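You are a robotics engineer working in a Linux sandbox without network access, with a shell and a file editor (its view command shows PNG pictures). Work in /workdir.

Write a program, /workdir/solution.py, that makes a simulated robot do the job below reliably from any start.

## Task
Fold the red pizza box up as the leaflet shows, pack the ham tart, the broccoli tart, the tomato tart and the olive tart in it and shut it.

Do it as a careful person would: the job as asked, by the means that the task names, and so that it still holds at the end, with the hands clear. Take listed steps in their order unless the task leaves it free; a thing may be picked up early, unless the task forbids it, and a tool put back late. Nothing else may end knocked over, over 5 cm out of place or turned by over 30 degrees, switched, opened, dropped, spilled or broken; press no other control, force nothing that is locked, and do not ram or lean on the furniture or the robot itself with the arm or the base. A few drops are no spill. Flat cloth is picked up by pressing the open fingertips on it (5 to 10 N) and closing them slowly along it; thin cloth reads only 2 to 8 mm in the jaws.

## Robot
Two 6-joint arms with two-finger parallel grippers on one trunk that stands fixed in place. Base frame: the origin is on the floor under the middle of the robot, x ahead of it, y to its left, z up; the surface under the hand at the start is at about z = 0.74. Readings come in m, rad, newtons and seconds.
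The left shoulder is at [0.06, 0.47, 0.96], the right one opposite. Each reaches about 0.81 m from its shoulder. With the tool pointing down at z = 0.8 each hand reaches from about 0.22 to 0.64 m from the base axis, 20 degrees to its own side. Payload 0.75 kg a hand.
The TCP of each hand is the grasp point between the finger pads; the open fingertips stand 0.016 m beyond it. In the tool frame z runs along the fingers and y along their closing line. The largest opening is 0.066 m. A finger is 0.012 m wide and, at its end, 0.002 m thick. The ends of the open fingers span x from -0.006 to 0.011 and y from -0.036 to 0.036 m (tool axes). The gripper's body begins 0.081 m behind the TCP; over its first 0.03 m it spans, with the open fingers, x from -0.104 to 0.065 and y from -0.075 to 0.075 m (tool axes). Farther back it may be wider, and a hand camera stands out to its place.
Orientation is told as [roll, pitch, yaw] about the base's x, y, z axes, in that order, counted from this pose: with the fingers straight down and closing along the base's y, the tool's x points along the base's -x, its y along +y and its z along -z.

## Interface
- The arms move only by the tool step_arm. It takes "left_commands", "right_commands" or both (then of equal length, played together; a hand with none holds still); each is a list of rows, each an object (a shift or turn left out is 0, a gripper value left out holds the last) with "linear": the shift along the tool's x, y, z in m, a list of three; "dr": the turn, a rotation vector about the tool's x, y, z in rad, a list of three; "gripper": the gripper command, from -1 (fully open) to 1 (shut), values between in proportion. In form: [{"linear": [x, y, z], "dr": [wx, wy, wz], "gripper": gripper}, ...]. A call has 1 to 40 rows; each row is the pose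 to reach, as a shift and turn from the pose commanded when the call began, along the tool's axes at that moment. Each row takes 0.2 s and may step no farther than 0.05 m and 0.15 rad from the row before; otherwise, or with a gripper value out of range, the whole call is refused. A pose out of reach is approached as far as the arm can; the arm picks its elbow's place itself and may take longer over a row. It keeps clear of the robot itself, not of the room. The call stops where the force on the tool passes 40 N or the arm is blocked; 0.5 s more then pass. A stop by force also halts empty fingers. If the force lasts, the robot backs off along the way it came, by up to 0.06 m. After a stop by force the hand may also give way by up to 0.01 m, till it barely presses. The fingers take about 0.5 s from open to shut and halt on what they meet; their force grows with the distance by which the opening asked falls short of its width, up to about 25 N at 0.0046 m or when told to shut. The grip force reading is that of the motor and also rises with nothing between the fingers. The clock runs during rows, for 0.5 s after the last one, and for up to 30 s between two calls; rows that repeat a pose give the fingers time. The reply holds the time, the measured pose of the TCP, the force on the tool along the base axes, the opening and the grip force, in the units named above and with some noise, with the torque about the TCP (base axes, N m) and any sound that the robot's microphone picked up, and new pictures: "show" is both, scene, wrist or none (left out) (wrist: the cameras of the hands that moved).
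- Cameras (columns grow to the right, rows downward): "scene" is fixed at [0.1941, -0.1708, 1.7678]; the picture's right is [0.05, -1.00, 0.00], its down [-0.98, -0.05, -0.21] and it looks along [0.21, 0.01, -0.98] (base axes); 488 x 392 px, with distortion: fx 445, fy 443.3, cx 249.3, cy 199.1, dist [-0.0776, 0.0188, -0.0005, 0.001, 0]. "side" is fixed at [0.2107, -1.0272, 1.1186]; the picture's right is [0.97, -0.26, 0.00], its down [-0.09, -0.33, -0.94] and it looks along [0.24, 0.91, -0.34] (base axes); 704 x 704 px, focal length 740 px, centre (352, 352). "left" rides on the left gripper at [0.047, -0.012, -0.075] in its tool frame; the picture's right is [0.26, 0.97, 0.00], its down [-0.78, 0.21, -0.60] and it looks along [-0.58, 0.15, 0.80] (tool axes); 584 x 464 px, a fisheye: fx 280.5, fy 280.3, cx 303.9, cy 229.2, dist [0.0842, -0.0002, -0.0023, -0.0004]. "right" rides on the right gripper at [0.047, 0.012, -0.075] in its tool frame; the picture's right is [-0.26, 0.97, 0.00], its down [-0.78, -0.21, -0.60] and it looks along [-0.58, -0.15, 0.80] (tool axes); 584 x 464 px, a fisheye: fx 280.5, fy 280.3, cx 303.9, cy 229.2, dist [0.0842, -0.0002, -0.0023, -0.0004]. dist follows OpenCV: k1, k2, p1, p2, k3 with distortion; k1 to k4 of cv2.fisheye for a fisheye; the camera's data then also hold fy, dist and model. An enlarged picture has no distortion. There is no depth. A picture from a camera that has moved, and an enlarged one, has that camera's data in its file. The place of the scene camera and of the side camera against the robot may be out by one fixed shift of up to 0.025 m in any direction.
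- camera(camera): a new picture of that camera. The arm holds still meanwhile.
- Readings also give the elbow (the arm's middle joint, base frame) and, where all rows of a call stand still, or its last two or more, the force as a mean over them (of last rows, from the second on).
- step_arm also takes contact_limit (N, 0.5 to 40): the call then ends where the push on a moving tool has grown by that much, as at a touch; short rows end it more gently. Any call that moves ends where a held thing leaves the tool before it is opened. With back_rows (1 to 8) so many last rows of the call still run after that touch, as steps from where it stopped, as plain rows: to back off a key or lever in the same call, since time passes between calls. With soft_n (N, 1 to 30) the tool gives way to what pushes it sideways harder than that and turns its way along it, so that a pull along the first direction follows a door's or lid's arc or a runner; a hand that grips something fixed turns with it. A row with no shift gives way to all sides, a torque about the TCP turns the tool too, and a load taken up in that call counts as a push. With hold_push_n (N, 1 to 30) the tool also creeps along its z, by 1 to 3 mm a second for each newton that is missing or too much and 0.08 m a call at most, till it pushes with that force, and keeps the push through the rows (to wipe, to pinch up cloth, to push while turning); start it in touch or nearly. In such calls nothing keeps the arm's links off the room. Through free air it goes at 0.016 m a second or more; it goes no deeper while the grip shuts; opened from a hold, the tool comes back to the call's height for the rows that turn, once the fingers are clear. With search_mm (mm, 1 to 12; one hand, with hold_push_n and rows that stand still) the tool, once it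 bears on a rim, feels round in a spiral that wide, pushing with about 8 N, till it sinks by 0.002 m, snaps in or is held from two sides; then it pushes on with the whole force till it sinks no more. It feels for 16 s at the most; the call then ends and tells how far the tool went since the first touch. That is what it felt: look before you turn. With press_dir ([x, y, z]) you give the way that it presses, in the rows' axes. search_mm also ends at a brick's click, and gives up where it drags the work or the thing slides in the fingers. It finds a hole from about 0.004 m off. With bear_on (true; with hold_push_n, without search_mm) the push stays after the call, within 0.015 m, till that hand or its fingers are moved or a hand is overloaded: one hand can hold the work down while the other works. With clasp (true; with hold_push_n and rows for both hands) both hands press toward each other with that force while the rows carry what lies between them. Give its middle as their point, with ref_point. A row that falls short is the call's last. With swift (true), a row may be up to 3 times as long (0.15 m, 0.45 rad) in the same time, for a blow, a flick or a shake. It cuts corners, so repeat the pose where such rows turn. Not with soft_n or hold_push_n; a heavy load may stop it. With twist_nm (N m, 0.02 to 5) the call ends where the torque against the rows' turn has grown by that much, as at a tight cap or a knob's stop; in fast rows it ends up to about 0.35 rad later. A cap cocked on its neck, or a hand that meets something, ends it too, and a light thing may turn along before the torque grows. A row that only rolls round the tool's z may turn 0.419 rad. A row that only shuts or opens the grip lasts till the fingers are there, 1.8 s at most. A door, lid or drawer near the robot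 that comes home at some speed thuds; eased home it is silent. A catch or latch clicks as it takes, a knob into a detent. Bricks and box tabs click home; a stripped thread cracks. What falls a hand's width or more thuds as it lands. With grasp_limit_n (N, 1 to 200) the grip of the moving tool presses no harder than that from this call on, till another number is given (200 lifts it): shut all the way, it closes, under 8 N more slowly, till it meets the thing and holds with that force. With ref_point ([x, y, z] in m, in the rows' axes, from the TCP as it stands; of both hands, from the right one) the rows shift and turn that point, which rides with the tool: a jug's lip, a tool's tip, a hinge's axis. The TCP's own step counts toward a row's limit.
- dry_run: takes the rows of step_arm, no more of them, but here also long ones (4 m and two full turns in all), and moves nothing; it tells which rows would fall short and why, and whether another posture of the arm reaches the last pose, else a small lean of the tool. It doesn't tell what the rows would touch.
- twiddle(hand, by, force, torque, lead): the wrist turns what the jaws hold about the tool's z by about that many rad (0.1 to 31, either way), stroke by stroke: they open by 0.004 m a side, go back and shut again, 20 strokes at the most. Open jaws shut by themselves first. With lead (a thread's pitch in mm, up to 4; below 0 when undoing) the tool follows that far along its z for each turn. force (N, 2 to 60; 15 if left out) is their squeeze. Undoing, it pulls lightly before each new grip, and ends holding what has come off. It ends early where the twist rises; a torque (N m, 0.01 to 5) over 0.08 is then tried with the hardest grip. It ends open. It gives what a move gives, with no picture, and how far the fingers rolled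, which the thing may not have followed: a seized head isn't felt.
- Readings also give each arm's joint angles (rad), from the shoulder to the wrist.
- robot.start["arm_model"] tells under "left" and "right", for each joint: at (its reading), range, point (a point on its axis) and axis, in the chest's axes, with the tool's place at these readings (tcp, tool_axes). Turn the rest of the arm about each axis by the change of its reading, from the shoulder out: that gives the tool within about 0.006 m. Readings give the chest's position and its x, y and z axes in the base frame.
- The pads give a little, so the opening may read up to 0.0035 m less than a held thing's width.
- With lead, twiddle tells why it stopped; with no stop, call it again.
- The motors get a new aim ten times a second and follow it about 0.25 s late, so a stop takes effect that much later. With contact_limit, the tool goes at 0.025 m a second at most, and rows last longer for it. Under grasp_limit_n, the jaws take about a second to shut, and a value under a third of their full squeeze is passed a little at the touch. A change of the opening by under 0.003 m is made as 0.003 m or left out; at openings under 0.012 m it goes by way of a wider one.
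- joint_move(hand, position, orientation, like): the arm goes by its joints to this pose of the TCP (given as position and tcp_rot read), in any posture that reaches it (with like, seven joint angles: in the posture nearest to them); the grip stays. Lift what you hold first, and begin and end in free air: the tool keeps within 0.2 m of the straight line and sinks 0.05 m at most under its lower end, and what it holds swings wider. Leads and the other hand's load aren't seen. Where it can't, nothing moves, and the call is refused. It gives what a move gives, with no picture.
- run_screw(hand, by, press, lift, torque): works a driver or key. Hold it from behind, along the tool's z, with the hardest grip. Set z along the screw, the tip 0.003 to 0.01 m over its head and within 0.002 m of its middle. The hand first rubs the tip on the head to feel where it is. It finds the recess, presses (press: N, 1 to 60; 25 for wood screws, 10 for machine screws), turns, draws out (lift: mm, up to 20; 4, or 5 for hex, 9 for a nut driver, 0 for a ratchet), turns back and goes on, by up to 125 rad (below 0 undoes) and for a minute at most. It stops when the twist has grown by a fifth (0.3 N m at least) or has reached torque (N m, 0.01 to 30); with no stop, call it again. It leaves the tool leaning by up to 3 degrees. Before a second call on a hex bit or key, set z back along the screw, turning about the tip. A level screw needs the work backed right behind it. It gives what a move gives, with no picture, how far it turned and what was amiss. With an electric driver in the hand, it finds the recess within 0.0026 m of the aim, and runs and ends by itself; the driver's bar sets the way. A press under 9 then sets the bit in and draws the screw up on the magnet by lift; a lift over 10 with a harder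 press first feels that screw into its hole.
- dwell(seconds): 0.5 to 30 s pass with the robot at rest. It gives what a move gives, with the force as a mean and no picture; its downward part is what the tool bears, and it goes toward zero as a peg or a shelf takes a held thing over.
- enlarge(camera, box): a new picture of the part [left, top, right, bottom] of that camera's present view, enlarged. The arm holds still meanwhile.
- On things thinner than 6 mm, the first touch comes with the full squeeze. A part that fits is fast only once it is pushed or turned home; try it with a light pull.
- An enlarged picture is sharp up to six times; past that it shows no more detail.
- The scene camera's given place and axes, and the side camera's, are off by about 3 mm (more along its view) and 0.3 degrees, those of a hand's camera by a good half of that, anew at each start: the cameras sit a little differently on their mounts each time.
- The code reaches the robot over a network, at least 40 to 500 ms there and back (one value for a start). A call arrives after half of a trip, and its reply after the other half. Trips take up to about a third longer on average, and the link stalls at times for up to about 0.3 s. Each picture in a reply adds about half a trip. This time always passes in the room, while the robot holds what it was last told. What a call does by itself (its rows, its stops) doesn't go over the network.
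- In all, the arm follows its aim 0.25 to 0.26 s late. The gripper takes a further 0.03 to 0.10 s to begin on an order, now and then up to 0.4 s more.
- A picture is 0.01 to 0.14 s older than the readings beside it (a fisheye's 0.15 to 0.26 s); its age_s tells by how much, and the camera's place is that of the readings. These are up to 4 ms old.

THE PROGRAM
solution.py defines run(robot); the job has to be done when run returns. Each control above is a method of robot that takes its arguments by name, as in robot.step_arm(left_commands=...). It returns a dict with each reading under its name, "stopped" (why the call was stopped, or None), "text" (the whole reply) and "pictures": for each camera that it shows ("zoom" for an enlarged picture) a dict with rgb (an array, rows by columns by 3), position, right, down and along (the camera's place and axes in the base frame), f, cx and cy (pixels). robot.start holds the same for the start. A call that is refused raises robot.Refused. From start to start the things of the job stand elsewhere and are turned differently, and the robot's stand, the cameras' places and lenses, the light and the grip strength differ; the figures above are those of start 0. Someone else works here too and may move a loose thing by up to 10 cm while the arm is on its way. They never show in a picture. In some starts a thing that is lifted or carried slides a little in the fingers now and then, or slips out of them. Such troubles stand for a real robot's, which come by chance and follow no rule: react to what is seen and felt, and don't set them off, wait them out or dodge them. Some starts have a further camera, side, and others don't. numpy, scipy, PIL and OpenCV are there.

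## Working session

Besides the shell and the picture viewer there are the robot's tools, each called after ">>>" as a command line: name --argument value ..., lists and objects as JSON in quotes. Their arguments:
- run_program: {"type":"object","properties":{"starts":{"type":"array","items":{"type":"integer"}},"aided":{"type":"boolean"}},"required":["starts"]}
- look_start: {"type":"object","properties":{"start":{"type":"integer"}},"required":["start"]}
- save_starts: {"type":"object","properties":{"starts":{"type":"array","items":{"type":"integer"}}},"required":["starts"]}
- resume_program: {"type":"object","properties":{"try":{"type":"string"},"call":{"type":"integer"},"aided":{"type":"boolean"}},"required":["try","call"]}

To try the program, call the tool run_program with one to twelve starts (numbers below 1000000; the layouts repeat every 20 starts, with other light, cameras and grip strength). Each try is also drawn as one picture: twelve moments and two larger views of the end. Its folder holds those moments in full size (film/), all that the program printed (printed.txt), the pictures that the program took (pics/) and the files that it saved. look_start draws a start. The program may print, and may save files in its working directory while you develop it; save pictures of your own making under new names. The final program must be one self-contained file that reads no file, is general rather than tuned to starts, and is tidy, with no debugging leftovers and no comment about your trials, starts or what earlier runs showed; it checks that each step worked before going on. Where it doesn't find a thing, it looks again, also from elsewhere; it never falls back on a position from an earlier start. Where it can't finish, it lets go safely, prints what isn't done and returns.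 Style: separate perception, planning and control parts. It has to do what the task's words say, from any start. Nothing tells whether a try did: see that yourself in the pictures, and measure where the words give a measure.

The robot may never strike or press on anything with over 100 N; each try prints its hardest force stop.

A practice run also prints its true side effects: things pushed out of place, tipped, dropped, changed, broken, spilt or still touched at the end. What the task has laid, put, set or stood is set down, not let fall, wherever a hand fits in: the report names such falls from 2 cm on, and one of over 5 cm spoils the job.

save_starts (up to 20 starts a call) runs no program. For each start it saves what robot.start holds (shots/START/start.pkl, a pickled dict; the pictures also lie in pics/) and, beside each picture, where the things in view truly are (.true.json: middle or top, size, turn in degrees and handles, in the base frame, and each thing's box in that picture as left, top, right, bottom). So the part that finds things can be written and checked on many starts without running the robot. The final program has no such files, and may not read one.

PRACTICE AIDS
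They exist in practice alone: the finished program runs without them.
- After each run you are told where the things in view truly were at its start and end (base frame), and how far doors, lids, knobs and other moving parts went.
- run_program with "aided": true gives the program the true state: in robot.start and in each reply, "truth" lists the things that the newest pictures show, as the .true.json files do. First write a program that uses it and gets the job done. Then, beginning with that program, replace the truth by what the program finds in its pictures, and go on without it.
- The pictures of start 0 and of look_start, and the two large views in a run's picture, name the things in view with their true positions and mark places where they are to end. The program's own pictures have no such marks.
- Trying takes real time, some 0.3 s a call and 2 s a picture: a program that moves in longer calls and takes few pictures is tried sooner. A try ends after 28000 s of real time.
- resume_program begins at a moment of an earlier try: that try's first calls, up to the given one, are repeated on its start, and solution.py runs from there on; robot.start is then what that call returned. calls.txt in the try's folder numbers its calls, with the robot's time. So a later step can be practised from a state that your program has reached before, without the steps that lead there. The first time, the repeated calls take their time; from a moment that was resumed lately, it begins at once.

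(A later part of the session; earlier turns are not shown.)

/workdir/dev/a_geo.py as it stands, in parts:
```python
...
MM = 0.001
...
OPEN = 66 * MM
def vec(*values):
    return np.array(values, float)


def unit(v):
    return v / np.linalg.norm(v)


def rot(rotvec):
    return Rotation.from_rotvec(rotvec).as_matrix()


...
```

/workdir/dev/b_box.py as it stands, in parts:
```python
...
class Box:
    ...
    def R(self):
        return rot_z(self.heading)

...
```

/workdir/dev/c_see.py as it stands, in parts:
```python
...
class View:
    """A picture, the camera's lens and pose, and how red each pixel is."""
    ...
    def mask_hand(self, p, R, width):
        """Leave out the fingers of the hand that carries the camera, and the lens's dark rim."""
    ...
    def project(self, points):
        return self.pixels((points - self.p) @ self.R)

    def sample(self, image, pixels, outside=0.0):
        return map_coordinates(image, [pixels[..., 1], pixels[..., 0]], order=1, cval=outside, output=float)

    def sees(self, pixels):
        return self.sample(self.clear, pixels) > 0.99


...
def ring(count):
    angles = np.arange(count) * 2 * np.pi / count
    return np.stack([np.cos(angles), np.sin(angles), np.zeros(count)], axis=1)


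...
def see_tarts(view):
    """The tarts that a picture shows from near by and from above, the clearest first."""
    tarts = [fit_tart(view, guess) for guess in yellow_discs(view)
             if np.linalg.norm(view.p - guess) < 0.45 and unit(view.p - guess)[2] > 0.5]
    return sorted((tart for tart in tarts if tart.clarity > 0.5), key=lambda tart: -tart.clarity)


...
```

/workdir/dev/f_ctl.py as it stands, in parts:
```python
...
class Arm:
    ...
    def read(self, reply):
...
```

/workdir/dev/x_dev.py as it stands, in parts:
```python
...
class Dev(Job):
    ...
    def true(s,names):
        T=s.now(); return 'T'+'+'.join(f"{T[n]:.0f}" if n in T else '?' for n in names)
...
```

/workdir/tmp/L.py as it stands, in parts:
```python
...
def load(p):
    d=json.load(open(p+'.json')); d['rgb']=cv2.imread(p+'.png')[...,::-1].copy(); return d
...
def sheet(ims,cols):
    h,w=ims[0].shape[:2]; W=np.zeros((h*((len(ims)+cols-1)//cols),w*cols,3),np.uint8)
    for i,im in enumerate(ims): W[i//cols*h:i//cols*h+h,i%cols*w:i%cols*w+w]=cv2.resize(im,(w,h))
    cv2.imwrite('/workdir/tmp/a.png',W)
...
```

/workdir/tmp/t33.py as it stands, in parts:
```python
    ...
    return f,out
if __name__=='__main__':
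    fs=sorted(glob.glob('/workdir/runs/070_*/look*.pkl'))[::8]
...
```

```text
truly, at the end (base frame, m): red pizza box middle [0.387, -0.221, 0.741], turned -179.0 degrees; ham tart middle [0.389, -0.278, 0.754], turned -28.0 degrees; red pizza box inside top [0.387, -0.223, 0.743], turned -179.0 degrees; broccoli tart middle [0.433, -0.231, 0.754], turned -31.0 degrees; tomato tart middle [0.342, -0.233, 0.754], turned -32.0 degrees; olive tart middle [0.391, -0.189, 0.754], turned 100.0 degrees; red pizza box lid middle [0.387, -0.228, 0.791], turned to 94.4 degrees (shut 90.0, open 0.0); red pizza box right back ear middle [0.331, -0.31, 0.768], turned to 89.5 degrees (shut 90.0, open 0.0); red pizza box right lid wing middle [0.304, -0.226, 0.77], turned to 88.1 degrees (shut 90.0, open 0.0); red pizza box back wall middle [0.388, -0.314, 0.768], turned to 87.7 degrees (shut 90.0, open 0.0); red pizza box right side middle [0.3, -0.222, 0.768], turned to 89.7 degrees (shut 90.0, open 0.0); red pizza box left back ear middle [0.445, -0.309, 0.768], turned to 89.5 degrees (shut 90.0, open 0.0); red pizza box wall top middle [0.386, -0.133, 0.795], turned to 78.4 degrees (shut 90.0, open 0.0); red pizza box left lid wing middle [0.468, -0.224, 0.77], turned to 92.6 degrees (shut 90.0, open 0.0); red pizza box right front ear middle [0.328, -0.133, 0.768], turned to 89.6 degrees (shut 90.0, open 0.0); red pizza box inner wall middle [0.386, -0.136, 0.77], turned to 100.7 degrees (shut 90.0, open 0.0)
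truly, parts that move: red pizza box right side turns from 90 (shut) to 0 (open) degrees: 0 at the start, 0 to 146.6 on the way, 89.7 at the end; red pizza box right back ear turns from 90 (shut) to 0 (open) degrees: 0 at the start, -27.9 to 137.1 on the way, 89.5 at the end; red pizza box back wall turns from 90 (shut) to 0 (open) degrees: -0 at the start, -1 to 90.5 on the way, 87.7 at the end; red pizza box right front ear turns from 90 (shut) to 0 (open) degrees: -0 at the start, -27.9 to 140.4 on the way, 89.6 at the end; red pizza box front wall turns from 90 (shut) to 0 (open) degrees: -0 at the start, -0.1 to 94.1 on the way, 89.6 at the end; red pizza box wall top turns from 90 (shut) to 0 (open) degrees: -0 at the start, -2.4 to 80.3 on the way, 78.4 at the end; red pizza box right lid wing turns from 90 (shut) to 0 (open) degrees: 0 at the start, 0 to 147.4 on the way, 88.1 at the end; red pizza box left side turns from 90 (shut) to 0 (open) degrees: -0 at the start, -0 to 148.7 on the way, 89.7 at the end
The box is folded up, packed and shut.

start 315: the program ran to its end; ended at 1989 s after 872 calls; force stops 1, the hardest at 55 N; side effects: none; picture: runs/071_start315/film.png
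truly, at the start (base frame, m): red pizza box middle [0.367, -0.241, 0.741], turned -168.0 degrees; ham tart middle [0.343, 0.24, 0.758], turned -11.0 degrees; red pizza box inside top [0.367, -0.243, 0.743], turned -168.0 degrees; broccoli tart middle [0.346, 0.074, 0.759], turned 71.0 degrees; tomato tart middle [0.462, 0.191, 0.759], turned 85.0 degrees; olive tart middle [0.438, 0.084, 0.759], turned -69.0 degrees; red pizza box wall top middle [0.336, -0.096, 0.741], turned to -0.0 degrees (shut 90.0, open 0.0); red pizza box front wall middle [0.343, -0.126, 0.741], turned to -0.0 degrees (shut 90.0, open 0.0); red pizza box inner wall middle [0.33, -0.068, 0.741], turned to -0.0 degrees (shut 90.0, open 0.0); serving slate middle [0.402, 0.135, 0.744], turned -99.0 degrees; red pizza box right front ear middle [0.232, -0.149, 0.741], turned to -0.0 degrees (shut 90.0, open 0.0); red pizza box left front ear middle [0.453, -0.103, 0.741], turned to -0.0 degrees (shut 90.0, open 0.0); red pizza box right side middle [0.256, -0.265, 0.741], turned to 0.0 degrees (shut 90.0, open 0.0); red pizza box left side middle [0.477, -0.218, 0.741], turned to 0.0 degrees (shut 90.0, open 0.0); red pizza box back wall middle [0.391, -0.357, 0.741], turned to -0.0 degrees (shut 90.0, open 0.0); box leaflet middle [0.675, -0.17, 0.873], turned -76.0 degrees
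truly, at the end (base frame, m): red pizza box middle [0.386, -0.227, 0.741], turned 180.0 degrees; ham tart middle [0.386, -0.283, 0.754], turned -125.0 degrees; red pizza box inside top [0.386, -0.228, 0.743], turned 180.0 degrees; broccoli tart middle [0.43, -0.237, 0.754], turned 42.0 degrees; tomato tart middle [0.342, -0.238, 0.754], turned 39.0 degrees; olive tart middle [0.391, -0.196, 0.754], turned -101.0 degrees; red pizza box lid middle [0.386, -0.234, 0.791], turned to 94.4 degrees (shut 90.0, open 0.0); red pizza box right back ear middle [0.328, -0.315, 0.768], turned to 89.6 degrees (shut 90.0, open 0.0); red pizza box right lid wing middle [0.304, -0.231, 0.77], turned to 90.4 degrees (shut 90.0, open 0.0); red pizza box back wall middle [0.385, -0.319, 0.768], turned to 87.8 degrees (shut 90.0, open 0.0); red pizza box right side middle [0.299, -0.226, 0.768], turned to 89.6 degrees (shut 90.0, open 0.0); red pizza box left back ear middle [0.443, -0.315, 0.768], turned to 89.7 degrees (shut 90.0, open 0.0); red pizza box wall top middle [0.386, -0.138, 0.795], turned to 78.6 degrees (shut 90.0, open 0.0); red pizza box left lid wing middle [0.467, -0.231, 0.77], turned to 90.9 degrees (shut 90.0, open 0.0); red pizza box right front ear middle [0.329, -0.138, 0.768], turned to 89.6 degrees (shut 90.0, open 0.0); red pizza box left side middle [0.472, -0.227, 0.768], turned to 89.7 degrees (shut 90.0, open 0.0)
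truly, parts that move: red pizza box wall top turns from 90 (shut) to 0 (open) degrees: -0 at the start, -1.4 to 80.3 on the way, 78.6 at the end; red pizza box front wall turns from 90 (shut) to 0 (open) degrees: -0 at the start, -0 to 93.3 on the way, 89.6 at the end; red pizza box inner wall turns from 90 (shut) to 0 (open) degrees: -0 at the start, -0 to 154.8 on the way, 100.5 at the end; red pizza box right front ear turns from 90 (shut) to 0 (open) degrees: -0 at the start, -33.1 to 138.2 on the way, 89.6 at the end; red pizza box left front ear turns from 90 (shut) to 0 (open) degrees: -0 at the start, -28 to 139.9 on the way, 89.6 at the end; red pizza box right side turns from 90 (shut) to 0 (open) degrees: 0 at the start, 0 to 148 on the way, 89.6 at the end; red pizza box left side turns from 90 (shut) to 0 (open) degrees: 0 at the start, 0 to 148.3 on the way, 89.7 at the end; red pizza box back wall turns from 90 (shut) to 0 (open) degrees: -0 at the start, -0.2 to 90.5 on the way, 87.8 at the end
The box is folded up, packed and shut.

start 398: the program ran to its end; ended at 2206 s after 942 calls; force stops 0; side effects: none; picture: runs/071_start398/film.png
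truly, at the start (base frame, m): red pizza box middle [0.406, -0.196, 0.741], turned 178.0 degrees; ham tart middle [0.364, 0.28, 0.758], turned -86.0 degrees; red pizza box inside top [0.405, -0.198, 0.743], turned 178.0 degrees; broccoli tart middle [0.376, 0.154, 0.759], turned 13.0 degrees; tomato tart middle [0.502, 0.262, 0.759], turned 40.0 degrees; olive tart middle [0.542, 0.165, 0.759], turned 97.0 degrees; red pizza box right front ear middle [0.296, -0.075, 0.741], turned to -0.0 degrees (shut 90.0, open 0.0); serving slate middle [0.451, 0.196, 0.744], turned -83.0 degrees; red pizza box right side middle [0.292, -0.193, 0.741], turned to 0.0 degrees (shut 90.0, open 0.0); red pizza box front wall middle [0.409, -0.078, 0.741], turned to -0.0 degrees (shut 90.0, open 0.0); red pizza box wall top middle [0.41, -0.048, 0.741], turned to -0.0 degrees (shut 90.0, open 0.0); red pizza box inner wall middle [0.411, -0.018, 0.741], turned to -0.0 degrees (shut 90.0, open 0.0); red pizza box right back ear middle [0.289, -0.31, 0.741], turned to 0.0 degrees (shut 90.0, open 0.0); red pizza box left front ear middle [0.522, -0.082, 0.741], turned to -0.0 degrees (shut 90.0, open 0.0); red pizza box back wall middle [0.402, -0.314, 0.741], turned to -0.0 degrees (shut 90.0, open 0.0); red pizza box left side middle [0.519, -0.199, 0.741], turned to 0.0 degrees (shut 90.0, open 0.0)
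truly, at the end (base frame, m): red pizza box middle [0.39, -0.222, 0.741], turned -179.0 degrees; ham tart middle [0.391, -0.278, 0.754], turned -178.0 degrees; red pizza box inside top [0.39, -0.224, 0.743], turned -179.0 degrees; broccoli tart middle [0.436, -0.234, 0.754], turned -4.0 degrees; tomato tart middle [0.344, -0.236, 0.754], turned -4.0 degrees; olive tart middle [0.39, -0.192, 0.754], turned 51.0 degrees; red pizza box lid middle [0.39, -0.229, 0.791], turned to 94.4 degrees (shut 90.0, open 0.0); red pizza box right back ear middle [0.334, -0.311, 0.768], turned to 89.5 degrees (shut 90.0, open 0.0); red pizza box right lid wing middle [0.308, -0.228, 0.77], turned to 90.1 degrees (shut 90.0, open 0.0); red pizza box back wall middle [0.391, -0.315, 0.768], turned to 87.7 degrees (shut 90.0, open 0.0); red pizza box right side middle [0.304, -0.223, 0.768], turned to 89.7 degrees (shut 90.0, open 0.0); red pizza box wall top middle [0.389, -0.134, 0.795], turned to 78.5 degrees (shut 90.0, open 0.0); red pizza box left back ear middle [0.448, -0.31, 0.768], turned to 89.5 degrees (shut 90.0, open 0.0); red pizza box left lid wing middle [0.472, -0.226, 0.77], turned to 89.9 degrees (shut 90.0, open 0.0); red pizza box right front ear middle [0.332, -0.135, 0.768], turned to 89.6 degrees (shut 90.0, open 0.0); red pizza box inner wall middle [0.389, -0.138, 0.77], turned to 100.6 degrees (shut 90.0, open 0.0)
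truly, parts that move: red pizza box right front ear turns from 90 (shut) to 0 (open) degrees: -0 at the start, -59.2 to 134.5 on the way, 89.6 at the end; red pizza box right side turns from 90 (shut) to 0 (open) degrees: 0 at the start, 0 to 154.9 on the way, 89.7 at the end; red pizza box front wall turns from 90 (shut) to 0 (open) degrees: -0 at the start, -2.3 to 92.5 on the way, 89.6 at the end; red pizza box wall top turns from 90 (shut) to 0 (open) degrees: -0 at the start, -3.2 to 80.2 on the way, 78.5 at the end; red pizza box inner wall turns from 90 (shut) to 0 (open) degrees: -0 at the start, -0 to 154.9 on the way, 100.6 at the end; red pizza box right back ear turns from 90 (shut) to 0 (open) degrees: 0 at the start, -59.1 to 138.4 on the way, 89.5 at the end; red pizza box left front ear turns from 90 (shut) to 0 (open) degrees: -0 at the start, -38.5 to 138.2 on the way, 89.6 at the end; red pizza box back wall turns from 90 (shut) to 0 (open) degrees: -0 at the start, -1.5 to 90.5 on the way, 87.7 at the end
The box is folded up, packed and shut.

start 459: the program ran to its end; ended at 1995 s after 925 calls; force stops 1, the hardest at 40 N; side effects: none; picture: runs/071_start459/film.png
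truly, at the start (base frame, m): red pizza box middle [0.394, -0.258, 0.741], turned 147.0 degrees; ham tart middle [0.353, 0.146, 0.759], turned -163.0 degrees; red pizza box inside top [0.393, -0.26, 0.743], turned 147.0 degrees; broccoli tart middle [0.398, 0.038, 0.759], turned -125.0 degrees; tomato tart middle [0.505, 0.153, 0.756], turned 105.0 degrees; olive tart middle [0.509, 0.027, 0.757], turned 167.0 degrees; red pizza box right side middle [0.3, -0.196, 0.741], turned to -0.0 degrees (shut 90.0, open 0.0); red pizza box right front ear middle [0.365, -0.098, 0.741], turned to -0.0 degrees (shut 90.0, open 0.0); red pizza box front wall middle [0.459, -0.16, 0.741], turned to -0.0 degrees (shut 90.0, open 0.0); red pizza box wall top middle [0.476, -0.135, 0.741], turned to -0.0 degrees (shut 90.0, open 0.0); red pizza box inner wall middle [0.492, -0.11, 0.741], turned to -0.0 degrees (shut 90.0, open 0.0); red pizza box right back ear middle [0.235, -0.294, 0.741], turned to 0.0 degrees (shut 90.0, open 0.0); red pizza box back wall middle [0.329, -0.357, 0.741], turned to -0.0 degrees (shut 90.0, open 0.0); red pizza box left side middle [0.488, -0.321, 0.741], turned to -0.0 degrees (shut 90.0, open 0.0); serving slate middle [0.408, 0.078, 0.744], turned -87.0 degrees; red pizza box left front ear middle [0.553, -0.223, 0.741], turned to -0.0 degrees (shut 90.0, open 0.0)
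truly, at the end (base frame, m): red pizza box middle [0.389, -0.219, 0.741], turned 179.0 degrees; ham tart middle [0.388, -0.276, 0.754], turned 123.0 degrees; red pizza box inside top [0.389, -0.221, 0.743], turned 179.0 degrees; broccoli tart middle [0.435, -0.23, 0.754], turned 160.0 degrees; tomato tart middle [0.346, -0.231, 0.754], turned 106.0 degrees; olive tart middle [0.392, -0.188, 0.754], turned -72.0 degrees; red pizza box lid middle [0.389, -0.227, 0.791], turned to 94.5 degrees (shut 90.0, open 0.0); red pizza box right back ear middle [0.33, -0.307, 0.768], turned to 89.5 degrees (shut 90.0, open 0.0); red pizza box back wall middle [0.387, -0.312, 0.768], turned to 87.7 degrees (shut 90.0, open 0.0); red pizza box right lid wing middle [0.306, -0.223, 0.77], turned to 88.1 degrees (shut 90.0, open 0.0); red pizza box right side middle [0.302, -0.218, 0.768], turned to 89.7 degrees (shut 90.0, open 0.0); red pizza box left back ear middle [0.445, -0.309, 0.768], turned to 89.5 degrees (shut 90.0, open 0.0); red pizza box wall top middle [0.39, -0.131, 0.795], turned to 82.3 degrees (shut 90.0, open 0.0); red pizza box left lid wing middle [0.471, -0.225, 0.77], turned to 89.7 degrees (shut 90.0, open 0.0); red pizza box left side middle [0.475, -0.221, 0.768], turned to 89.7 degrees (shut 90.0, open 0.0); red pizza box right front ear middle [0.333, -0.13, 0.768], turned to 89.6 degrees (shut 90.0, open 0.0)
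truly, parts that move: red pizza box right side turns from 90 (shut) to 0 (open) degrees: -0 at the start, -0 to 146 on the way, 89.7 at the end; red pizza box right front ear turns from 90 (shut) to 0 (open) degrees: -0 at the start, -27.4 to 135.5 on the way, 89.6 at the end; red pizza box front wall turns from 90 (shut) to 0 (open) degrees: -0 at the start, -6.9 to 91.7 on the way, 89.5 at the end; red pizza box wall top turns from 90 (shut) to 0 (open) degrees: -0 at the start, -0 to 84.3 on the way, 82.3 at the end; red pizza box inner wall turns from 90 (shut) to 0 (open) degrees: -0 at the start, -0 to 155.2 on the way, 96.8 at the end; red pizza box right back ear turns from 90 (shut) to 0 (open) degrees: 0 at the start, -27.4 to 138.7 on the way, 89.5 at the end; red pizza box back wall turns from 90 (shut) to 0 (open) degrees: -0 at the start, -1.9 to 90.5 on the way, 87.7 at the end; red pizza box left side turns from 90 (shut) to 0 (open) degrees: -0 at the start, -0 to 146.7 on the way, 89.7 at the end
The box is folded up, packed and shut.

start 520: the program ran to its end; ended at 2239 s after 847 calls; force stops 1, the hardest at 49 N; side effects: none; picture: runs/071_start520/film.png
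truly, at the start (base frame, m): red pizza box middle [0.376, -0.22, 0.741], turned -171.0 degrees; ham tart middle [0.365, 0.156, 0.758], turned 80.0 degrees; red pizza box inside top [0.376, -0.221, 0.743], turned -171.0 degrees; broccoli tart middle [0.377, 0.021, 0.759], turned 151.0 degrees; tomato tart middle [0.457, 0.164, 0.759], turned 106.0 degrees; olive tart middle [0.536, -0.019, 0.756], turned -139.0 degrees; serving slate middle [0.46, 0.085, 0.744], turned -90.0 degrees; red pizza box inner wall middle [0.349, -0.044, 0.741], turned to -0.0 degrees (shut 90.0, open 0.0); red pizza box front wall middle [0.358, -0.103, 0.741], turned to -0.0 degrees (shut 90.0, open 0.0); red pizza box wall top middle [0.354, -0.073, 0.741], turned to -0.0 degrees (shut 90.0, open 0.0); red pizza box right front ear middle [0.247, -0.12, 0.741], turned to -0.0 degrees (shut 90.0, open 0.0); red pizza box right side middle [0.264, -0.237, 0.741], turned to 0.0 degrees (shut 90.0, open 0.0); red pizza box left front ear middle [0.47, -0.086, 0.741], turned to -0.0 degrees (shut 90.0, open 0.0); red pizza box left side middle [0.488, -0.203, 0.741], turned to 0.0 degrees (shut 90.0, open 0.0); red pizza box back wall middle [0.394, -0.337, 0.741], turned to -0.0 degrees (shut 90.0, open 0.0); red pizza box right back ear middle [0.282, -0.353, 0.741], turned to 0.0 degrees (shut 90.0, open 0.0)
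truly, at the end (base frame, m): red pizza box middle [0.376, -0.215, 0.741], turned 180.0 degrees; ham tart middle [0.377, -0.269, 0.754], turned -101.0 degrees; red pizza box inside top [0.376, -0.216, 0.743], turned 180.0 degrees; broccoli tart middle [0.419, -0.226, 0.754], turned 137.0 degrees; tomato tart middle [0.335, -0.227, 0.754], turned 41.0 degrees; olive tart middle [0.381, -0.183, 0.754], turned -123.0 degrees; red pizza box lid middle [0.376, -0.222, 0.791], turned to 94.4 degrees (shut 90.0, open 0.0); red pizza box right back ear middle [0.318, -0.303, 0.768], turned to 89.5 degrees (shut 90.0, open 0.0); red pizza box back wall middle [0.375, -0.307, 0.768], turned to 87.7 degrees (shut 90.0, open 0.0); red pizza box right lid wing middle [0.294, -0.219, 0.77], turned to 89.6 degrees (shut 90.0, open 0.0); red pizza box right side middle [0.289, -0.214, 0.768], turned to 89.7 degrees (shut 90.0, open 0.0); red pizza box left back ear middle [0.433, -0.303, 0.768], turned to 89.5 degrees (shut 90.0, open 0.0); red pizza box wall top middle [0.376, -0.126, 0.795], turned to 79.3 degrees (shut 90.0, open 0.0); red pizza box left lid wing middle [0.458, -0.219, 0.77], turned to 90.5 degrees (shut 90.0, open 0.0); red pizza box left side middle [0.463, -0.215, 0.768], turned to 89.7 degrees (shut 90.0, open 0.0); red pizza box right front ear middle [0.319, -0.126, 0.768], turned to 89.6 degrees (shut 90.0, open 0.0)
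truly, parts that move: red pizza box inner wall turns from 90 (shut) to 0 (open) degrees: -0 at the start, -0 to 155 on the way, 99.8 at the end; red pizza box front wall turns from 90 (shut) to 0 (open) degrees: -0 at the start, -0.2 to 90.5 on the way, 89.6 at the end; red pizza box wall top turns from 90 (shut) to 0 (open) degrees: -0 at the start, -2.6 to 81.2 on the way, 79.3 at the end; red pizza box right front ear turns from 90 (shut) to 0 (open) degrees: -0 at the start, -36.8 to 135.9 on the way, 89.6 at the end; red pizza box right side turns from 90 (shut) to 0 (open) degrees: 0 at the start, 0 to 148.8 on the way, 89.7 at the end; red pizza box left front ear turns from 90 (shut) to 0 (open) degrees: -0 at the start, -28.7 to 136.8 on the way, 89.6 at the end; red pizza box left side turns from 90 (shut) to 0 (open) degrees: 0 at the start, 0 to 148.4 on the way, 89.7 at the end; red pizza box back wall turns from 90 (shut) to 0 (open) degrees: -0 at the start, -1.4 to 90.5 on the way, 87.7 at the end
The box is folded up, packed and shut.

start 601: the program ran to its end; ended at 2183 s after 866 calls; force stops 1, the hardest at 40 N; side effects: none; picture: runs/071_start601/film.png
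truly, at the start (base frame, m): red pizza box middle [0.369, -0.335, 0.741], turned -160.0 degrees; ham tart middle [0.324, 0.122, 0.759], turned -82.0 degrees; red pizza box inside top [0.37, -0.336, 0.743], turned -160.0 degrees; broccoli tart middle [0.331, -0.017, 0.759], turned -22.0 degrees; tomato tart middle [0.492, 0.113, 0.758], turned -86.0 degrees; olive tart middle [0.435, -0.012, 0.759], turned -109.0 degrees; serving slate middle [0.392, 0.053, 0.744], turned -95.0 degrees; red pizza box front wall middle [0.329, -0.224, 0.741], turned to -0.0 degrees (shut 90.0, open 0.0); red pizza box wall top middle [0.318, -0.196, 0.741], turned to -0.0 degrees (shut 90.0, open 0.0); red pizza box inner wall middle [0.308, -0.168, 0.741], turned to -0.0 degrees (shut 90.0, open 0.0); red pizza box left front ear middle [0.435, -0.185, 0.741], turned to -0.0 degrees (shut 90.0, open 0.0); red pizza box right front ear middle [0.223, -0.263, 0.741], turned to -0.0 degrees (shut 90.0, open 0.0); red pizza box left side middle [0.476, -0.296, 0.741], turned to -0.0 degrees (shut 90.0, open 0.0); red pizza box right side middle [0.263, -0.374, 0.741], turned to -0.0 degrees (shut 90.0, open 0.0); red pizza box back wall middle [0.41, -0.446, 0.741], turned to -0.0 degrees (shut 90.0, open 0.0); red pizza box left back ear middle [0.516, -0.406, 0.741], turned to 0.0 degrees (shut 90.0, open 0.0)
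truly, at the end (base frame, m): red pizza box middle [0.391, -0.221, 0.741], turned 179.0 degrees; ham tart middle [0.392, -0.276, 0.754], turned -54.0 degrees; red pizza box inside top [0.391, -0.222, 0.743], turned 179.0 degrees; broccoli tart middle [0.435, -0.232, 0.754], turned -39.0 degrees; tomato tart middle [0.345, -0.232, 0.754], turned -129.0 degrees; olive tart middle [0.389, -0.189, 0.754], turned -126.0 degrees; red pizza box lid middle [0.391, -0.228, 0.791], turned to 94.5 degrees (shut 90.0, open 0.0); red pizza box right back ear middle [0.332, -0.308, 0.768], turned to 89.5 degrees (shut 90.0, open 0.0); red pizza box back wall middle [0.389, -0.313, 0.768], turned to 87.7 degrees (shut 90.0, open 0.0); red pizza box right lid wing middle [0.308, -0.224, 0.77], turned to 88.6 degrees (shut 90.0, open 0.0); red pizza box right side middle [0.304, -0.219, 0.768], turned to 89.7 degrees (shut 90.0, open 0.0); red pizza box left back ear middle [0.447, -0.31, 0.768], turned to 89.5 degrees (shut 90.0, open 0.0); red pizza box wall top middle [0.392, -0.132, 0.795], turned to 81.7 degrees (shut 90.0, open 0.0); small salt pot middle [0.43, 0.36, 0.766], turned 90.0 degrees; red pizza box left lid wing middle [0.473, -0.226, 0.77], turned to 90.0 degrees (shut 90.0, open 0.0); red pizza box left side middle [0.477, -0.222, 0.768], turned to 89.7 degrees (shut 90.0, open 0.0)
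truly, parts that move: red pizza box front wall turns from 90 (shut) to 0 (open) degrees: -0 at the start, -6.4 to 92.2 on the way, 89.5 at the end; red pizza box wall top turns from 90 (shut) to 0 (open) degrees: -0 at the start, -0 to 83.7 on the way, 81.7 at the end; red pizza box inner wall turns from 90 (shut) to 0 (open) degrees: -0 at the start, -0 to 155.3 on the way, 97.5 at the end; red pizza box left front ear turns from 90 (shut) to 0 (open) degrees: -0 at the start, -27.8 to 140 on the way, 89.6 at the end; red pizza box right front ear turns from 90 (shut) to 0 (open) degrees: -0 at the start, -30.8 to 136 on the way, 89.6 at the end; red pizza box left side turns from 90 (shut) to 0 (open) degrees: -0 at the start, -0 to 148.1 on the way, 89.7 at the end; red pizza box right side turns from 90 (shut) to 0 (open) degrees: -0 at the start, -0 to 147.5 on the way, 89.7 at the end; red pizza box back wall turns from 90 (shut) to 0 (open) degrees: -0 at the start, -1.9 to 90.5 on the way, 87.7 at the end
The box is folded up, packed and shut.

start 742: the program ran to its end; ended at 2300 s after 940 calls; force stops 3, the hardest at 43 N; side effects: none; picture: runs/071_start742/film.png
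truly, at the start (base frame, m): red pizza box middle [0.435, -0.351, 0.741], turned -164.0 degrees; ham tart middle [0.444, 0.117, 0.759], turned -30.0 degrees; red pizza box inside top [0.435, -0.352, 0.743], turned -164.0 degrees; broccoli tart middle [0.409, -0.041, 0.756], turned -158.0 degrees; tomato tart middle [0.59, 0.084, 0.759], turned 90.0 degrees; olive tart middle [0.509, 0.005, 0.759], turned -153.0 degrees; red pizza box front wall middle [0.402, -0.237, 0.741], turned to -0.0 degrees (shut 90.0, open 0.0); red pizza box right side middle [0.326, -0.382, 0.741], turned to 0.0 degrees (shut 90.0, open 0.0); red pizza box wall top middle [0.394, -0.208, 0.741], turned to -0.0 degrees (shut 90.0, open 0.0); red pizza box right front ear middle [0.294, -0.269, 0.741], turned to -0.0 degrees (shut 90.0, open 0.0); red pizza box left side middle [0.544, -0.32, 0.741], turned to 0.0 degrees (shut 90.0, open 0.0); red pizza box inner wall middle [0.386, -0.18, 0.741], turned to -0.0 degrees (shut 90.0, open 0.0); red pizza box back wall middle [0.467, -0.465, 0.741], turned to -0.0 degrees (shut 90.0, open 0.0); red pizza box left front ear middle [0.511, -0.207, 0.741], turned to -0.0 degrees (shut 90.0, open 0.0); red pizza box right back ear middle [0.358, -0.495, 0.741], turned to 0.0 degrees (shut 90.0, open 0.0); red pizza box left back ear middle [0.575, -0.433, 0.741], turned to 0.0 degrees (shut 90.0, open 0.0)
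truly, at the end (base frame, m): red pizza box middle [0.392, -0.218, 0.741], turned 179.0 degrees; ham tart middle [0.392, -0.273, 0.754], turned -12.0 degrees; red pizza box inside top [0.392, -0.219, 0.743], turned 179.0 degrees; broccoli tart middle [0.437, -0.231, 0.754], turned -157.0 degrees; tomato tart middle [0.349, -0.23, 0.754], turned 5.0 degrees; olive tart middle [0.396, -0.186, 0.754], turned 161.0 degrees; red pizza box lid middle [0.392, -0.225, 0.791], turned to 94.4 degrees (shut 90.0, open 0.0); red pizza box right back ear middle [0.333, -0.305, 0.768], turned to 89.5 degrees (shut 90.0, open 0.0); red pizza box right lid wing middle [0.311, -0.221, 0.77], turned to 94.5 degrees (shut 90.0, open 0.0); red pizza box back wall middle [0.391, -0.31, 0.768], turned to 87.8 degrees (shut 90.0, open 0.0); red pizza box right side middle [0.305, -0.217, 0.768], turned to 89.7 degrees (shut 90.0, open 0.0); red pizza box left back ear middle [0.448, -0.307, 0.768], turned to 89.7 degrees (shut 90.0, open 0.0); red pizza box wall top middle [0.393, -0.129, 0.795], turned to 82.8 degrees (shut 90.0, open 0.0); red pizza box left lid wing middle [0.473, -0.223, 0.77], turned to 90.9 degrees (shut 90.0, open 0.0); red pizza box right front ear middle [0.336, -0.129, 0.768], turned to 89.6 degrees (shut 90.0, open 0.0); red pizza box left side middle [0.478, -0.219, 0.768], turned to 89.7 degrees (shut 90.0, open 0.0)
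truly, parts that move: red pizza box front wall turns from 90 (shut) to 0 (open) degrees: -0 at the start, -0.1 to 92.9 on the way, 89.5 at the end; red pizza box right side turns from 90 (shut) to 0 (open) degrees: 0 at the start, 0 to 152.2 on the way, 89.7 at the end; red pizza box wall top turns from 90 (shut) to 0 (open) degrees: -0 at the start, -3.7 to 84.5 on the way, 82.8 at the end; red pizza box right front ear turns from 90 (shut) to 0 (open) degrees: -0 at the start, -49.7 to 138.2 on the way, 89.6 at the end; red pizza box left side turns from 90 (shut) to 0 (open) degrees: 0 at the start, 0 to 147.2 on the way, 89.7 at the end; red pizza box inner wall turns from 90 (shut) to 0 (open) degrees: -0 at the start, -0 to 155.2 on the way, 96.4 at the end; red pizza box back wall turns from 90 (shut) to 0 (open) degrees: -0 at the start, -1.1 to 90.5 on the way, 87.8 at the end; red pizza box left front ear turns from 90 (shut) to 0 (open) degrees: -0 at the start, -29.5 to 133.2 on the way, 89.6 at the end
The box is folded up, packed and shut.
```

```bash
cd /workdir && cp solution.py old/final_071.py && ls runs/071_start105; ls runs/071_start105/pics | tail -42 | tr '\n' ' '; tail -62 runs/071_start105/calls.txt | cut -c1-70 | awk '{printf "%s | ", $0}'; grep -n "SURVEYS\|RELAY" -A3 dev/e_plan.py | head -30
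```

```text
calls.txt
film
film.png
pics
printed.txt
solution.py
734_left.json 734_left.png 736_left.json 736_left.png 738_left.json 738_left.png 742_right.json 742_right.png 745_left.json 745_left.png 748_right.json 748_right.png 750_right.json 750_right.png 753_left.json 753_left.png 755_left.json 755_left.png 757_left.json 757_left.png 759_left.json 759_left.png 761_left.json 761_left.png 763_left.json 763_left.png 765_left.json 765_left.png 767_left.json 767_left.png 770_right.json 770_right.png 774_left.json 774_left.png 776_left.json 776_left.png 779_right.json 779_right.png 782_left.json 782_left.png 785_right.json 785_right.png 663 1608.7 s step_arm | 664 1609.9 s step_arm | 665 1611.4 s step_arm | 666 1613.5 s step_arm | 667 1615.6 s step_arm | 668 1623.6 s step_arm | 669 1627.7 s step_arm | 670 1627.9 s camera | 671 1631.7 s step_arm | 672 1635.6 s step_arm | 673 1635.8 s camera | 674 1638.0 s step_arm | 675 1638.2 s camera | 676 1641.2 s step_arm | 677 1641.4 s camera | 678 1645.0 s step_arm | 679 1652.3 s step_arm | 680 1652.5 s camera | 681 1660.7 s step_arm | 682 1663.2 s step_arm | 683 1663.4 s camera | 684 1665.4 s step_arm | 685 1669.1 s step_arm | 686 1669.3 s camera | 687 1672.3 s step_arm | 688 1672.5 s camera | 689 1677.4 s step_arm | 690 1681.2 s step_arm | 691 1681.4 s camera | 692 1686.3 s step_arm | 693 1686.5 s camera | 694 1689.1 s step_arm | 695 1689.3 s camera | 696 1694.5 s step_arm | 697 1694.7 s camera | 698 1697.1 s step_arm | 699 1697.3 s camera | 700 1702.0 s step_arm | 701 1702.2 s camera | 702 1708.0 s step_arm | 703 1708.2 s camera | 704 1713.2 s step_arm | 705 1713.4 s camera | 706 1721.7 s step_arm | 707 1729.0 s step_arm | 708 1729.1 s camera | 709 1737.4 s step_arm | 710 1739.9 s step_arm | 711 1740.0 s camera | 712 1743.5 s step_arm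 | 713 1743.7 s camera | 714 1748.3 s step_arm | 715 1752.0 s step_arm | 716 1752.2 s camera | 717 1756.0 s step_arm | 718 1759.3 s step_arm | 719 1759.5 s camera | 720 1764.2 s step_arm | 721 1769.1 s step_arm | 722 1769.2 s camera | 723 1770.7 s step_arm | 724 1773.0 s step_arm | 413:SURVEYS = [("left", survey_way(0.45, 0.12, -90)), ("left", survey_way(0.47, 0.25, -90)),
414-           ("left", survey_way(0.43, 0.04, -90, -15)), ("left", survey_way(0.30, 0.12, 0)),
415-           ("right", survey_way(0.42, -0.13, 90))]
416:RELAY_SURVEY = survey_way(0.33, 0.03, -90)
417:RELAY_SPOTS = [vec(x, y, TABLE) for x in np.arange(0.26, 0.45, 0.02) for y in np.arange(-0.08, 0.11, 0.02)]
418-
419-
420-def tart_grip(top, yaw, pitch=0.0, width=OPEN):
```

```bash
cd /workdir && cat > tmp/t34.py <<'E'
exec(open('/workdir/tmp/L.py').read())
d='/workdir/runs/071_start105/pics/'
fs=[f[:-4] for f in sorted(glob.glob(d+'7[0-9][0-9]_*.png'))][-27:]
for f in fs:
    v=View(load(f)); print(f[len(d):],(v.p*1000).round(),' '.join(f'{t.name[0]}{t.clarity*100:.0f}@{t.top[0]*1000:.0f},{t.top[1]*1000:.0f}' for t in see_tarts(v)))
E
python3 tmp/t34.py
```

```text
705_left [304.  16. 964.] 
708_left [ 444.  163. 1042.] o98@478,31 h83@389,119 h77@390,31 t77@529,177
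710_left [385. 172. 900.] h95@393,122 h92@394,35 t82@528,182 o60@481,41
712_left [ 324.   76. 1042.] o100@474,33 h98@388,33 t62@522,175
714_left [373. 163. 899.] h100@393,122 h93@395,34 o92@483,36 t78@529,181
731_right [278. -54. 894.] t77@404,27
734_left [ 445.  163. 1043.] o100@478,32 t78@529,177 h75@389,31
736_left [ 466.  291. 1043.] o92@391,28 o80@480,29 t75@532,178
738_left [ 424.  101. 1029.] o100@478,31 h93@389,30
742_right [430.  45. 899.] t92@397,35
745_left [ 262.  106. 1043.] o87@478,33 t70@525,176 t63@393,32
748_right [ 408. -181. 1046.] o97@500,17 h91@414,23
750_right [381. -26. 885.] o93@482,29 b87@395,36
753_left [ 444.  164. 1042.] o97@477,31 t80@529,177 h78@389,31
755_left [522.  34. 907.] o100@481,40 b87@398,39
757_left [583. 185. 899.] o88@483,38 t85@534,186
759_left [ 464.  292. 1042.] o90@391,28 t88@531,178 o78@479,29
761_left [524. 231. 895.] o88@483,33 t83@535,181
763_left [522.  34. 908.] o100@482,40 b88@398,39
765_left [ 423.   99. 1030.] o100@478,31 h90@389,30
767_left [522.  33. 906.] o100@481,40 t71@398,39
770_right [430.  46. 900.] t78@396,35
774_left [ 260.  105. 1044.] o85@478,33 t70@525,176 o67@393,32
776_left [513. 144. 900.] t68@556,227
779_right [ 409. -180. 1045.] o100@500,17 h93@414,23
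782_left [437.  71. 892.] o97@484,34
785_right [335.  20. 882.] o100@486,30 b92@399,36
```

```bash
cd /workdir && cat > tmp/t35.py <<'E'
exec(open('/workdir/tmp/L.py').read())
d='/workdir/runs/071_start105/pics/'
ims=[]
for n in ('731_right','714_left'):
    v=View(load(d+n)); ims+=[v.rgb[:400,:,::-1],cv2.applyColorMap(np.uint8(np.clip((v.yellow+0.2)/1.2,0,1)*255),cv2.COLORMAP_JET)[:400]]
sheet(ims,2)
E
python3 tmp/t35.py
```

```text
(no output)
```

View /workdir/tmp/a.png

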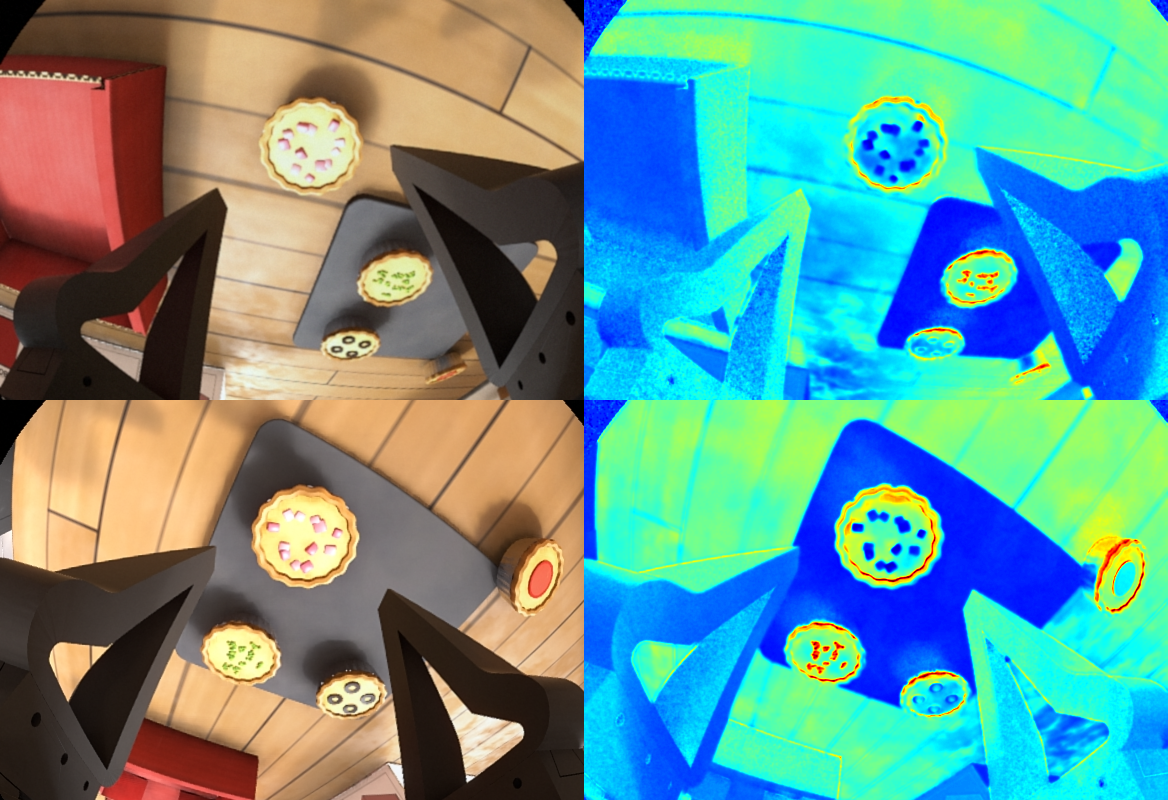

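>>> save_starts --starts '[1000,1001,1002,1003,1004,1005,1006,1007,1008,1009,1010,1011,1012,1013,1014,1015,1016,1017,1018,1019]'

```text
shots/1000: start.pkl, pics/000_scene.true.json, pics/000_right.true.json, pics/000_left.true.json, pics/000_side.true.json
shots/1001: start.pkl, pics/000_scene.true.json, pics/000_right.true.json, pics/000_left.true.json, pics/000_side.true.json
shots/1002: start.pkl, pics/000_scene.true.json, pics/000_right.true.json, pics/000_left.true.json, pics/000_side.true.json
shots/1003: start.pkl, pics/000_scene.true.json, pics/000_right.true.json, pics/000_left.true.json, pics/000_side.true.json
shots/1004: start.pkl, pics/000_scene.true.json, pics/000_right.true.json, pics/000_left.true.json, pics/000_side.true.json
shots/1005: start.pkl, pics/000_scene.true.json, pics/000_right.true.json, pics/000_left.true.json, pics/000_side.true.json
shots/1006: start.pkl, pics/000_scene.true.json, pics/000_right.true.json, pics/000_left.true.json, pics/000_side.true.json
shots/1007: start.pkl, pics/000_scene.true.json, pics/000_right.true.json, pics/000_left.true.json, pics/000_side.true.json
shots/1008: start.pkl, pics/000_scene.true.json, pics/000_right.true.json, pics/000_left.true.json, pics/000_side.true.json
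shots/1009: start.pkl, pics/000_scene.true.json, pics/000_right.true.json, pics/000_left.true.json, pics/000_side.true.json
shots/1010: start.pkl, pics/000_scene.true.json, pics/000_right.true.json, pics/000_left.true.json, pics/000_side.true.json
shots/1011: start.pkl, pics/000_scene.true.json, pics/000_right.true.json, pics/000_left.true.json, pics/000_side.true.json
shots/1012: start.pkl, pics/000_scene.true.json, pics/000_right.true.json, pics/000_left.true.json, pics/000_side.true.json
shots/1013: start.pkl, pics/000_scene.true.json, pics/000_right.true.json, pics/000_left.true.json, pics/000_side.true.json
shots/1014: start.pkl, pics/000_scene.true.json, pics/000_right.true.json, pics/000_left.true.json, pics/000_side.true.json
shots/1015: start.pkl, pics/000_scene.true.json, pics/000_right.true.json, pics/000_left.true.json, pics/000_side.true.json
shots/1016: start.pkl, pics/000_scene.true.json, pics/000_right.true.json, pics/000_left.true.json, pics/000_side.true.json
shots/1017: start.pkl, pics/000_scene.true.json, pics/000_right.true.json, pics/000_left.true.json, pics/000_side.true.json
shots/1018: start.pkl, pics/000_scene.true.json, pics/000_right.true.json, pics/000_left.true.json, pics/000_side.true.json
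shots/1019: start.pkl, pics/000_scene.true.json, pics/000_right.true.json, pics/000_left.true.json, pics/000_side.true.json
```

```bash
cd /workdir && ls shots | tr '\n' ' '; ls shots/0 shots/0/pics; python3 -c "
import json
d=json.load(open('shots/0/pics/000_left.true.json'))
print([t for t in d['things'] if 'tart' in t['name']][:1])"; ls runs/*/tart*.pkl | wc -l; df -h . | tail -1; grep -n "yellow" dev/*.py | cut -c1-90
```

```text
0 1 10 1000 1001 1002 1003 1004 1005 1006 1007 1008 1009 1010 1011 1012 1013 1014 1015 1016 1017 1018 1019 11 12 13 14 15 16 17 18 19 2 3 4 5 6 7 8 9 shots/0:
pics
start.pkl

shots/0/pics:
000_left.json
000_left.png
000_left.true.json
000_right.json
000_right.png
000_right.true.json
000_scene.json
000_scene.png
000_scene.true.json
000_side.json
000_side.png
000_side.true.json
[{'name': 'ham tart', 'centre': [0.365, 0.156, 0.758], 'size': [0.054, 0.054, 0.022], 'yaw': 80.0, 'tilt': 21, 'foot_top_z': [0.736, 0.779], 'box': [278, 91, 328, 141]}]
746
/dev/vda        252G  5.3G   76G   7% /
dev/c_see.py:24:        self.yellow = self.log @ np.float32([0, 1, -1])
dev/c_see.py:374:def yellow_discs(view):
dev/c_see.py:375:    """Places within the arms' reach where a patch of a tart's size is ye
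dev/c_see.py:380:    yellow = cv2.GaussianBlur(view.sample(view.yellow, pixels), (0, 0), 1
dev/c_see.py:381:    inner, outer = (np.where(view.sees(pixels), image, np.nan) for image 
dev/c_see.py:393:    """Name a tart's topping, and say how much it stands out from the yel
dev/c_see.py:424:        yellow = np.where(view.sees(pixels), view.sample(view.yellow, pix
dev/c_see.py:425:        steps = np.nan_to_num(sum(yellow[:, k:k - 8] - yellow[:, k + 5:le
dev/c_see.py:436:    tarts = [fit_tart(view, guess) for guess in yellow_discs(view)
dev/c_see.py:446:    return np.ptp(np.percentile(view.sample(view.yellow, pixels), (3, 97)
dev/g_job.py:593:        on_slate = view.sample(view.yellow, view.project(spot + disc(20 *
dev/x_dev.py:69:            v=View(robot.start['pictures'][c]); v.lens={k:x for k,x in v.l
```

```bash
cd /workdir && cat > tmp/TD.py <<'E'
import os; os.environ['OMP_NUM_THREADS']='1'; os.environ['OPENBLAS_NUM_THREADS']='1'
exec(open('/workdir/tmp/L.py').read())
cv2.setNumThreads(1)
from multiprocessing import Pool
VAR={'plain':(1,0),'over':(1.3,15),'gloss':(1.05,50),'under':(.5,0),'warm':(np.array([1.12,1,.85]),0),'cold':(np.array([.88,1,1.15]),0),'burn':(1.6,25)}
def vary(rgb,m): g,o=VAR[m]; return np.uint8(np.clip(rgb*1.0*g+o,0,255))
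def bearing(c,px):
    K=np.array([[c['f'],0,c['cx']],[0,c['fy'],c['cy']],[0,0,1.]]); u=cv2.fisheye.undistortPoints(np.array(px,float)[None],K,np.array(c['dist'],float))[0]
    u=np.c_[u,np.ones(len(u))]; return u/np.linalg.norm(u,axis=1)[:,None]
MOUNT={s:(vec(.047,y,-.075),np.array([[-k*.26,.97,0],[-.78,-k*.21,-.6],[-.58,-k*.15,.8]]).T) for s,y,k in (('left',-.012,-1),('right',.012,1))}
def masked(c,side):
    v=View(c); p,R=MOUNT[side]; Rt=v.R@R.T; v.mask_hand(v.p-Rt@p,Rt,OPEN); return v
def item(f,m='plain'):
    if f.endswith('.pkl'):
        p,R,piv,clear,T,(c,png)=pickle.load(open(f,'rb'))
        v=View(dict(c,rgb=vary(cv2.imdecode(png,1),m))); v.p,v.R,v.pivot=p,R,piv; v.clear=np.unpackbits(clear)[:v.clear.size].reshape(v.clear.shape)
        return v,{n:np.array(t['centre'])+Z*.011 for n,t in T.items()}
    c=load(f[:-4]); c['rgb']=vary(c['rgb'],m); v=masked(c,'left' if 'left' in f else 'right')
    if 'shots' in f:
        th=[t for t in json.load(open(f[:-4]+'.true.json'))['things'] if t['name'].endswith('tart')]
        ok=[t for t in th if v.sees(v.project(np.array(t['centre'])+ring(12)*.04)).all()]
        if ok:
            a=np.array([unit(np.array(t['centre'])-v.p) for t in ok]); b=bearing(c,[np.reshape(t['box'],(2,2)).mean(0) for t in ok])@v.R.T
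            v.R=rot(np.cross(b,a).mean(0))@v.R
        return v,{t['name'].split()[0]:np.array(t['centre'])+Z*.011 for t in th}
    n=int(f.split('/')[-1][:3])
    T={'ham':(.397,.124,.759) if n<720 else (.326,-.043,.751),'broccoli':(.397,.036,.759),'olive':(.485,.036,.759),'tomato':(.537,.181,.756) if n<775 else (.557,.234,.751)}
    return v,{k:np.array(x)+Z*.011 for k,x in T.items()}
SETS={'A':sorted(glob.glob('/workdir/runs/06[3-9]*/tart*.pkl')+glob.glob('/workdir/runs/07*/tart*.pkl')),'B':sorted(glob.glob('/workdir/shots/*/pics/000_left.png')),'C':sorted(glob.glob('/workdir/runs/071_start105/pics/7[0-9][0-9]_*.png'))[-26:]}
def crop(v,top,half=40,n=64):
    x,y=np.meshgrid(*[np.linspace(-half,half,n)*MM]*2); px=v.project(top+np.stack([x,y,0*x],-1))
    return np.uint8(np.stack([v.sample(v.rgb[...,k],px) for k in (2,1,0)],-1))
E
cat > tmp/t36.py <<'E'
exec(open('/workdir/tmp/TD.py').read())
if os.environ.get('P'): exec(open('/workdir/tmp/'+os.environ['P']).read())
def one(a):
    f,m=a; v,T=item(f,m); seen=see_tarts(v); out=[]; used=set()
    for n,top in T.items():
        d=np.linalg.norm(v.p-top); el=unit(v.p-top)[2]
        hit=[t for t in seen if np.linalg.norm(t.top-top)<.028]; used|={id(t) for t in hit}
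        due=d<.40 and el>.65 and v.sees(v.project(top+ring(16)*.033)).all()
        close=due and d<.16 and el>.8
        inbox=top[1]<-.13
        if inbox and not close: due=False
        out.append((f,n,'close' if close else 'due' if due else 'other',hit[0].name if hit else None,hit[0].top-top if hit else None,top,hit[0].clarity if hit else 0))
    for t in seen:
        if id(t) not in used and t.top[1]<.31: out.append((f,'X','false',t.name,None,t.top,t.clarity))
    return out
if __name__=='__main__':
    ims=[]
    with Pool(2) as P:
      for a in sys.argv[1:]:
        s,m,k=a.split(','); o=[x for r in P.map(one,[(f,m) for f in SETS[s][::int(k)]],4) for x in r]; line=a.ljust(11)
        for z in ('close','due','other'):
            q=[x for x in o if x[2]==z]; line+=f' | {z} {len(q)} miss {sum(x[3] is None for x in q)} wrong {sum(x[3] not in (None,x[1]) for x in q)}'
            if z=='close' and q: e=np.array([x[4] for x in q if x[3]])*1000; line+=' xy95 %.1f z %.1f+-%.1f'%(np.percentile(np.linalg.norm(e[:,:2],axis=1),95),e[:,2].mean(),e[:,2].std())
        print(line,'| false',sum(x[2]=='false' for x in o))
        bad=[x for x in o if x[3]!=x[1] and (x[2]!='other' or x[3])]; bad.sort(key=lambda x:x[2]!='close')
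        for x in bad[:28]:
            v,_=item(x[0],m); im=crop(v,x[5],45,80); cv2.putText(im,f'{x[2][0]} {x[1][0]}>{str(x[3])[0]}',(0,10),0,.4,(255,0,0)); ims.append(im)
    if ims: sheet(ims[:112],14)
E
time python3 tmp/t36.py A,plain,3 A,over,3 A,gloss,3 B,plain,1 C,plain,1
```

```text
A,plain,3   | close 116 miss 0 wrong 0 xy95 13.5 z -1.8+-2.0 | due 126 miss 4 wrong 0 | other 582 miss 436 wrong 3 | false 1
A,over,3    | close 116 miss 1 wrong 5 xy95 14.4 z -1.9+-2.0 | due 126 miss 8 wrong 9 | other 582 miss 444 wrong 23 | false 1
A,gloss,3   | close 116 miss 1 wrong 7 xy95 14.2 z -2.1+-1.7 | due 126 miss 7 wrong 6 | other 582 miss 455 wrong 27 | false 1
B,plain,1   | close 0 miss 0 wrong 0 | due 78 miss 0 wrong 0 | other 82 miss 50 wrong 0 | false 0
C,plain,1   | close 12 miss 0 wrong 2 xy95 5.3 z -6.2+-0.9 | due 30 miss 6 wrong 5 | other 62 miss 48 wrong 5 | false 0
real	0m19.261s
user	0m31.068s
sys	0m4.787s
```

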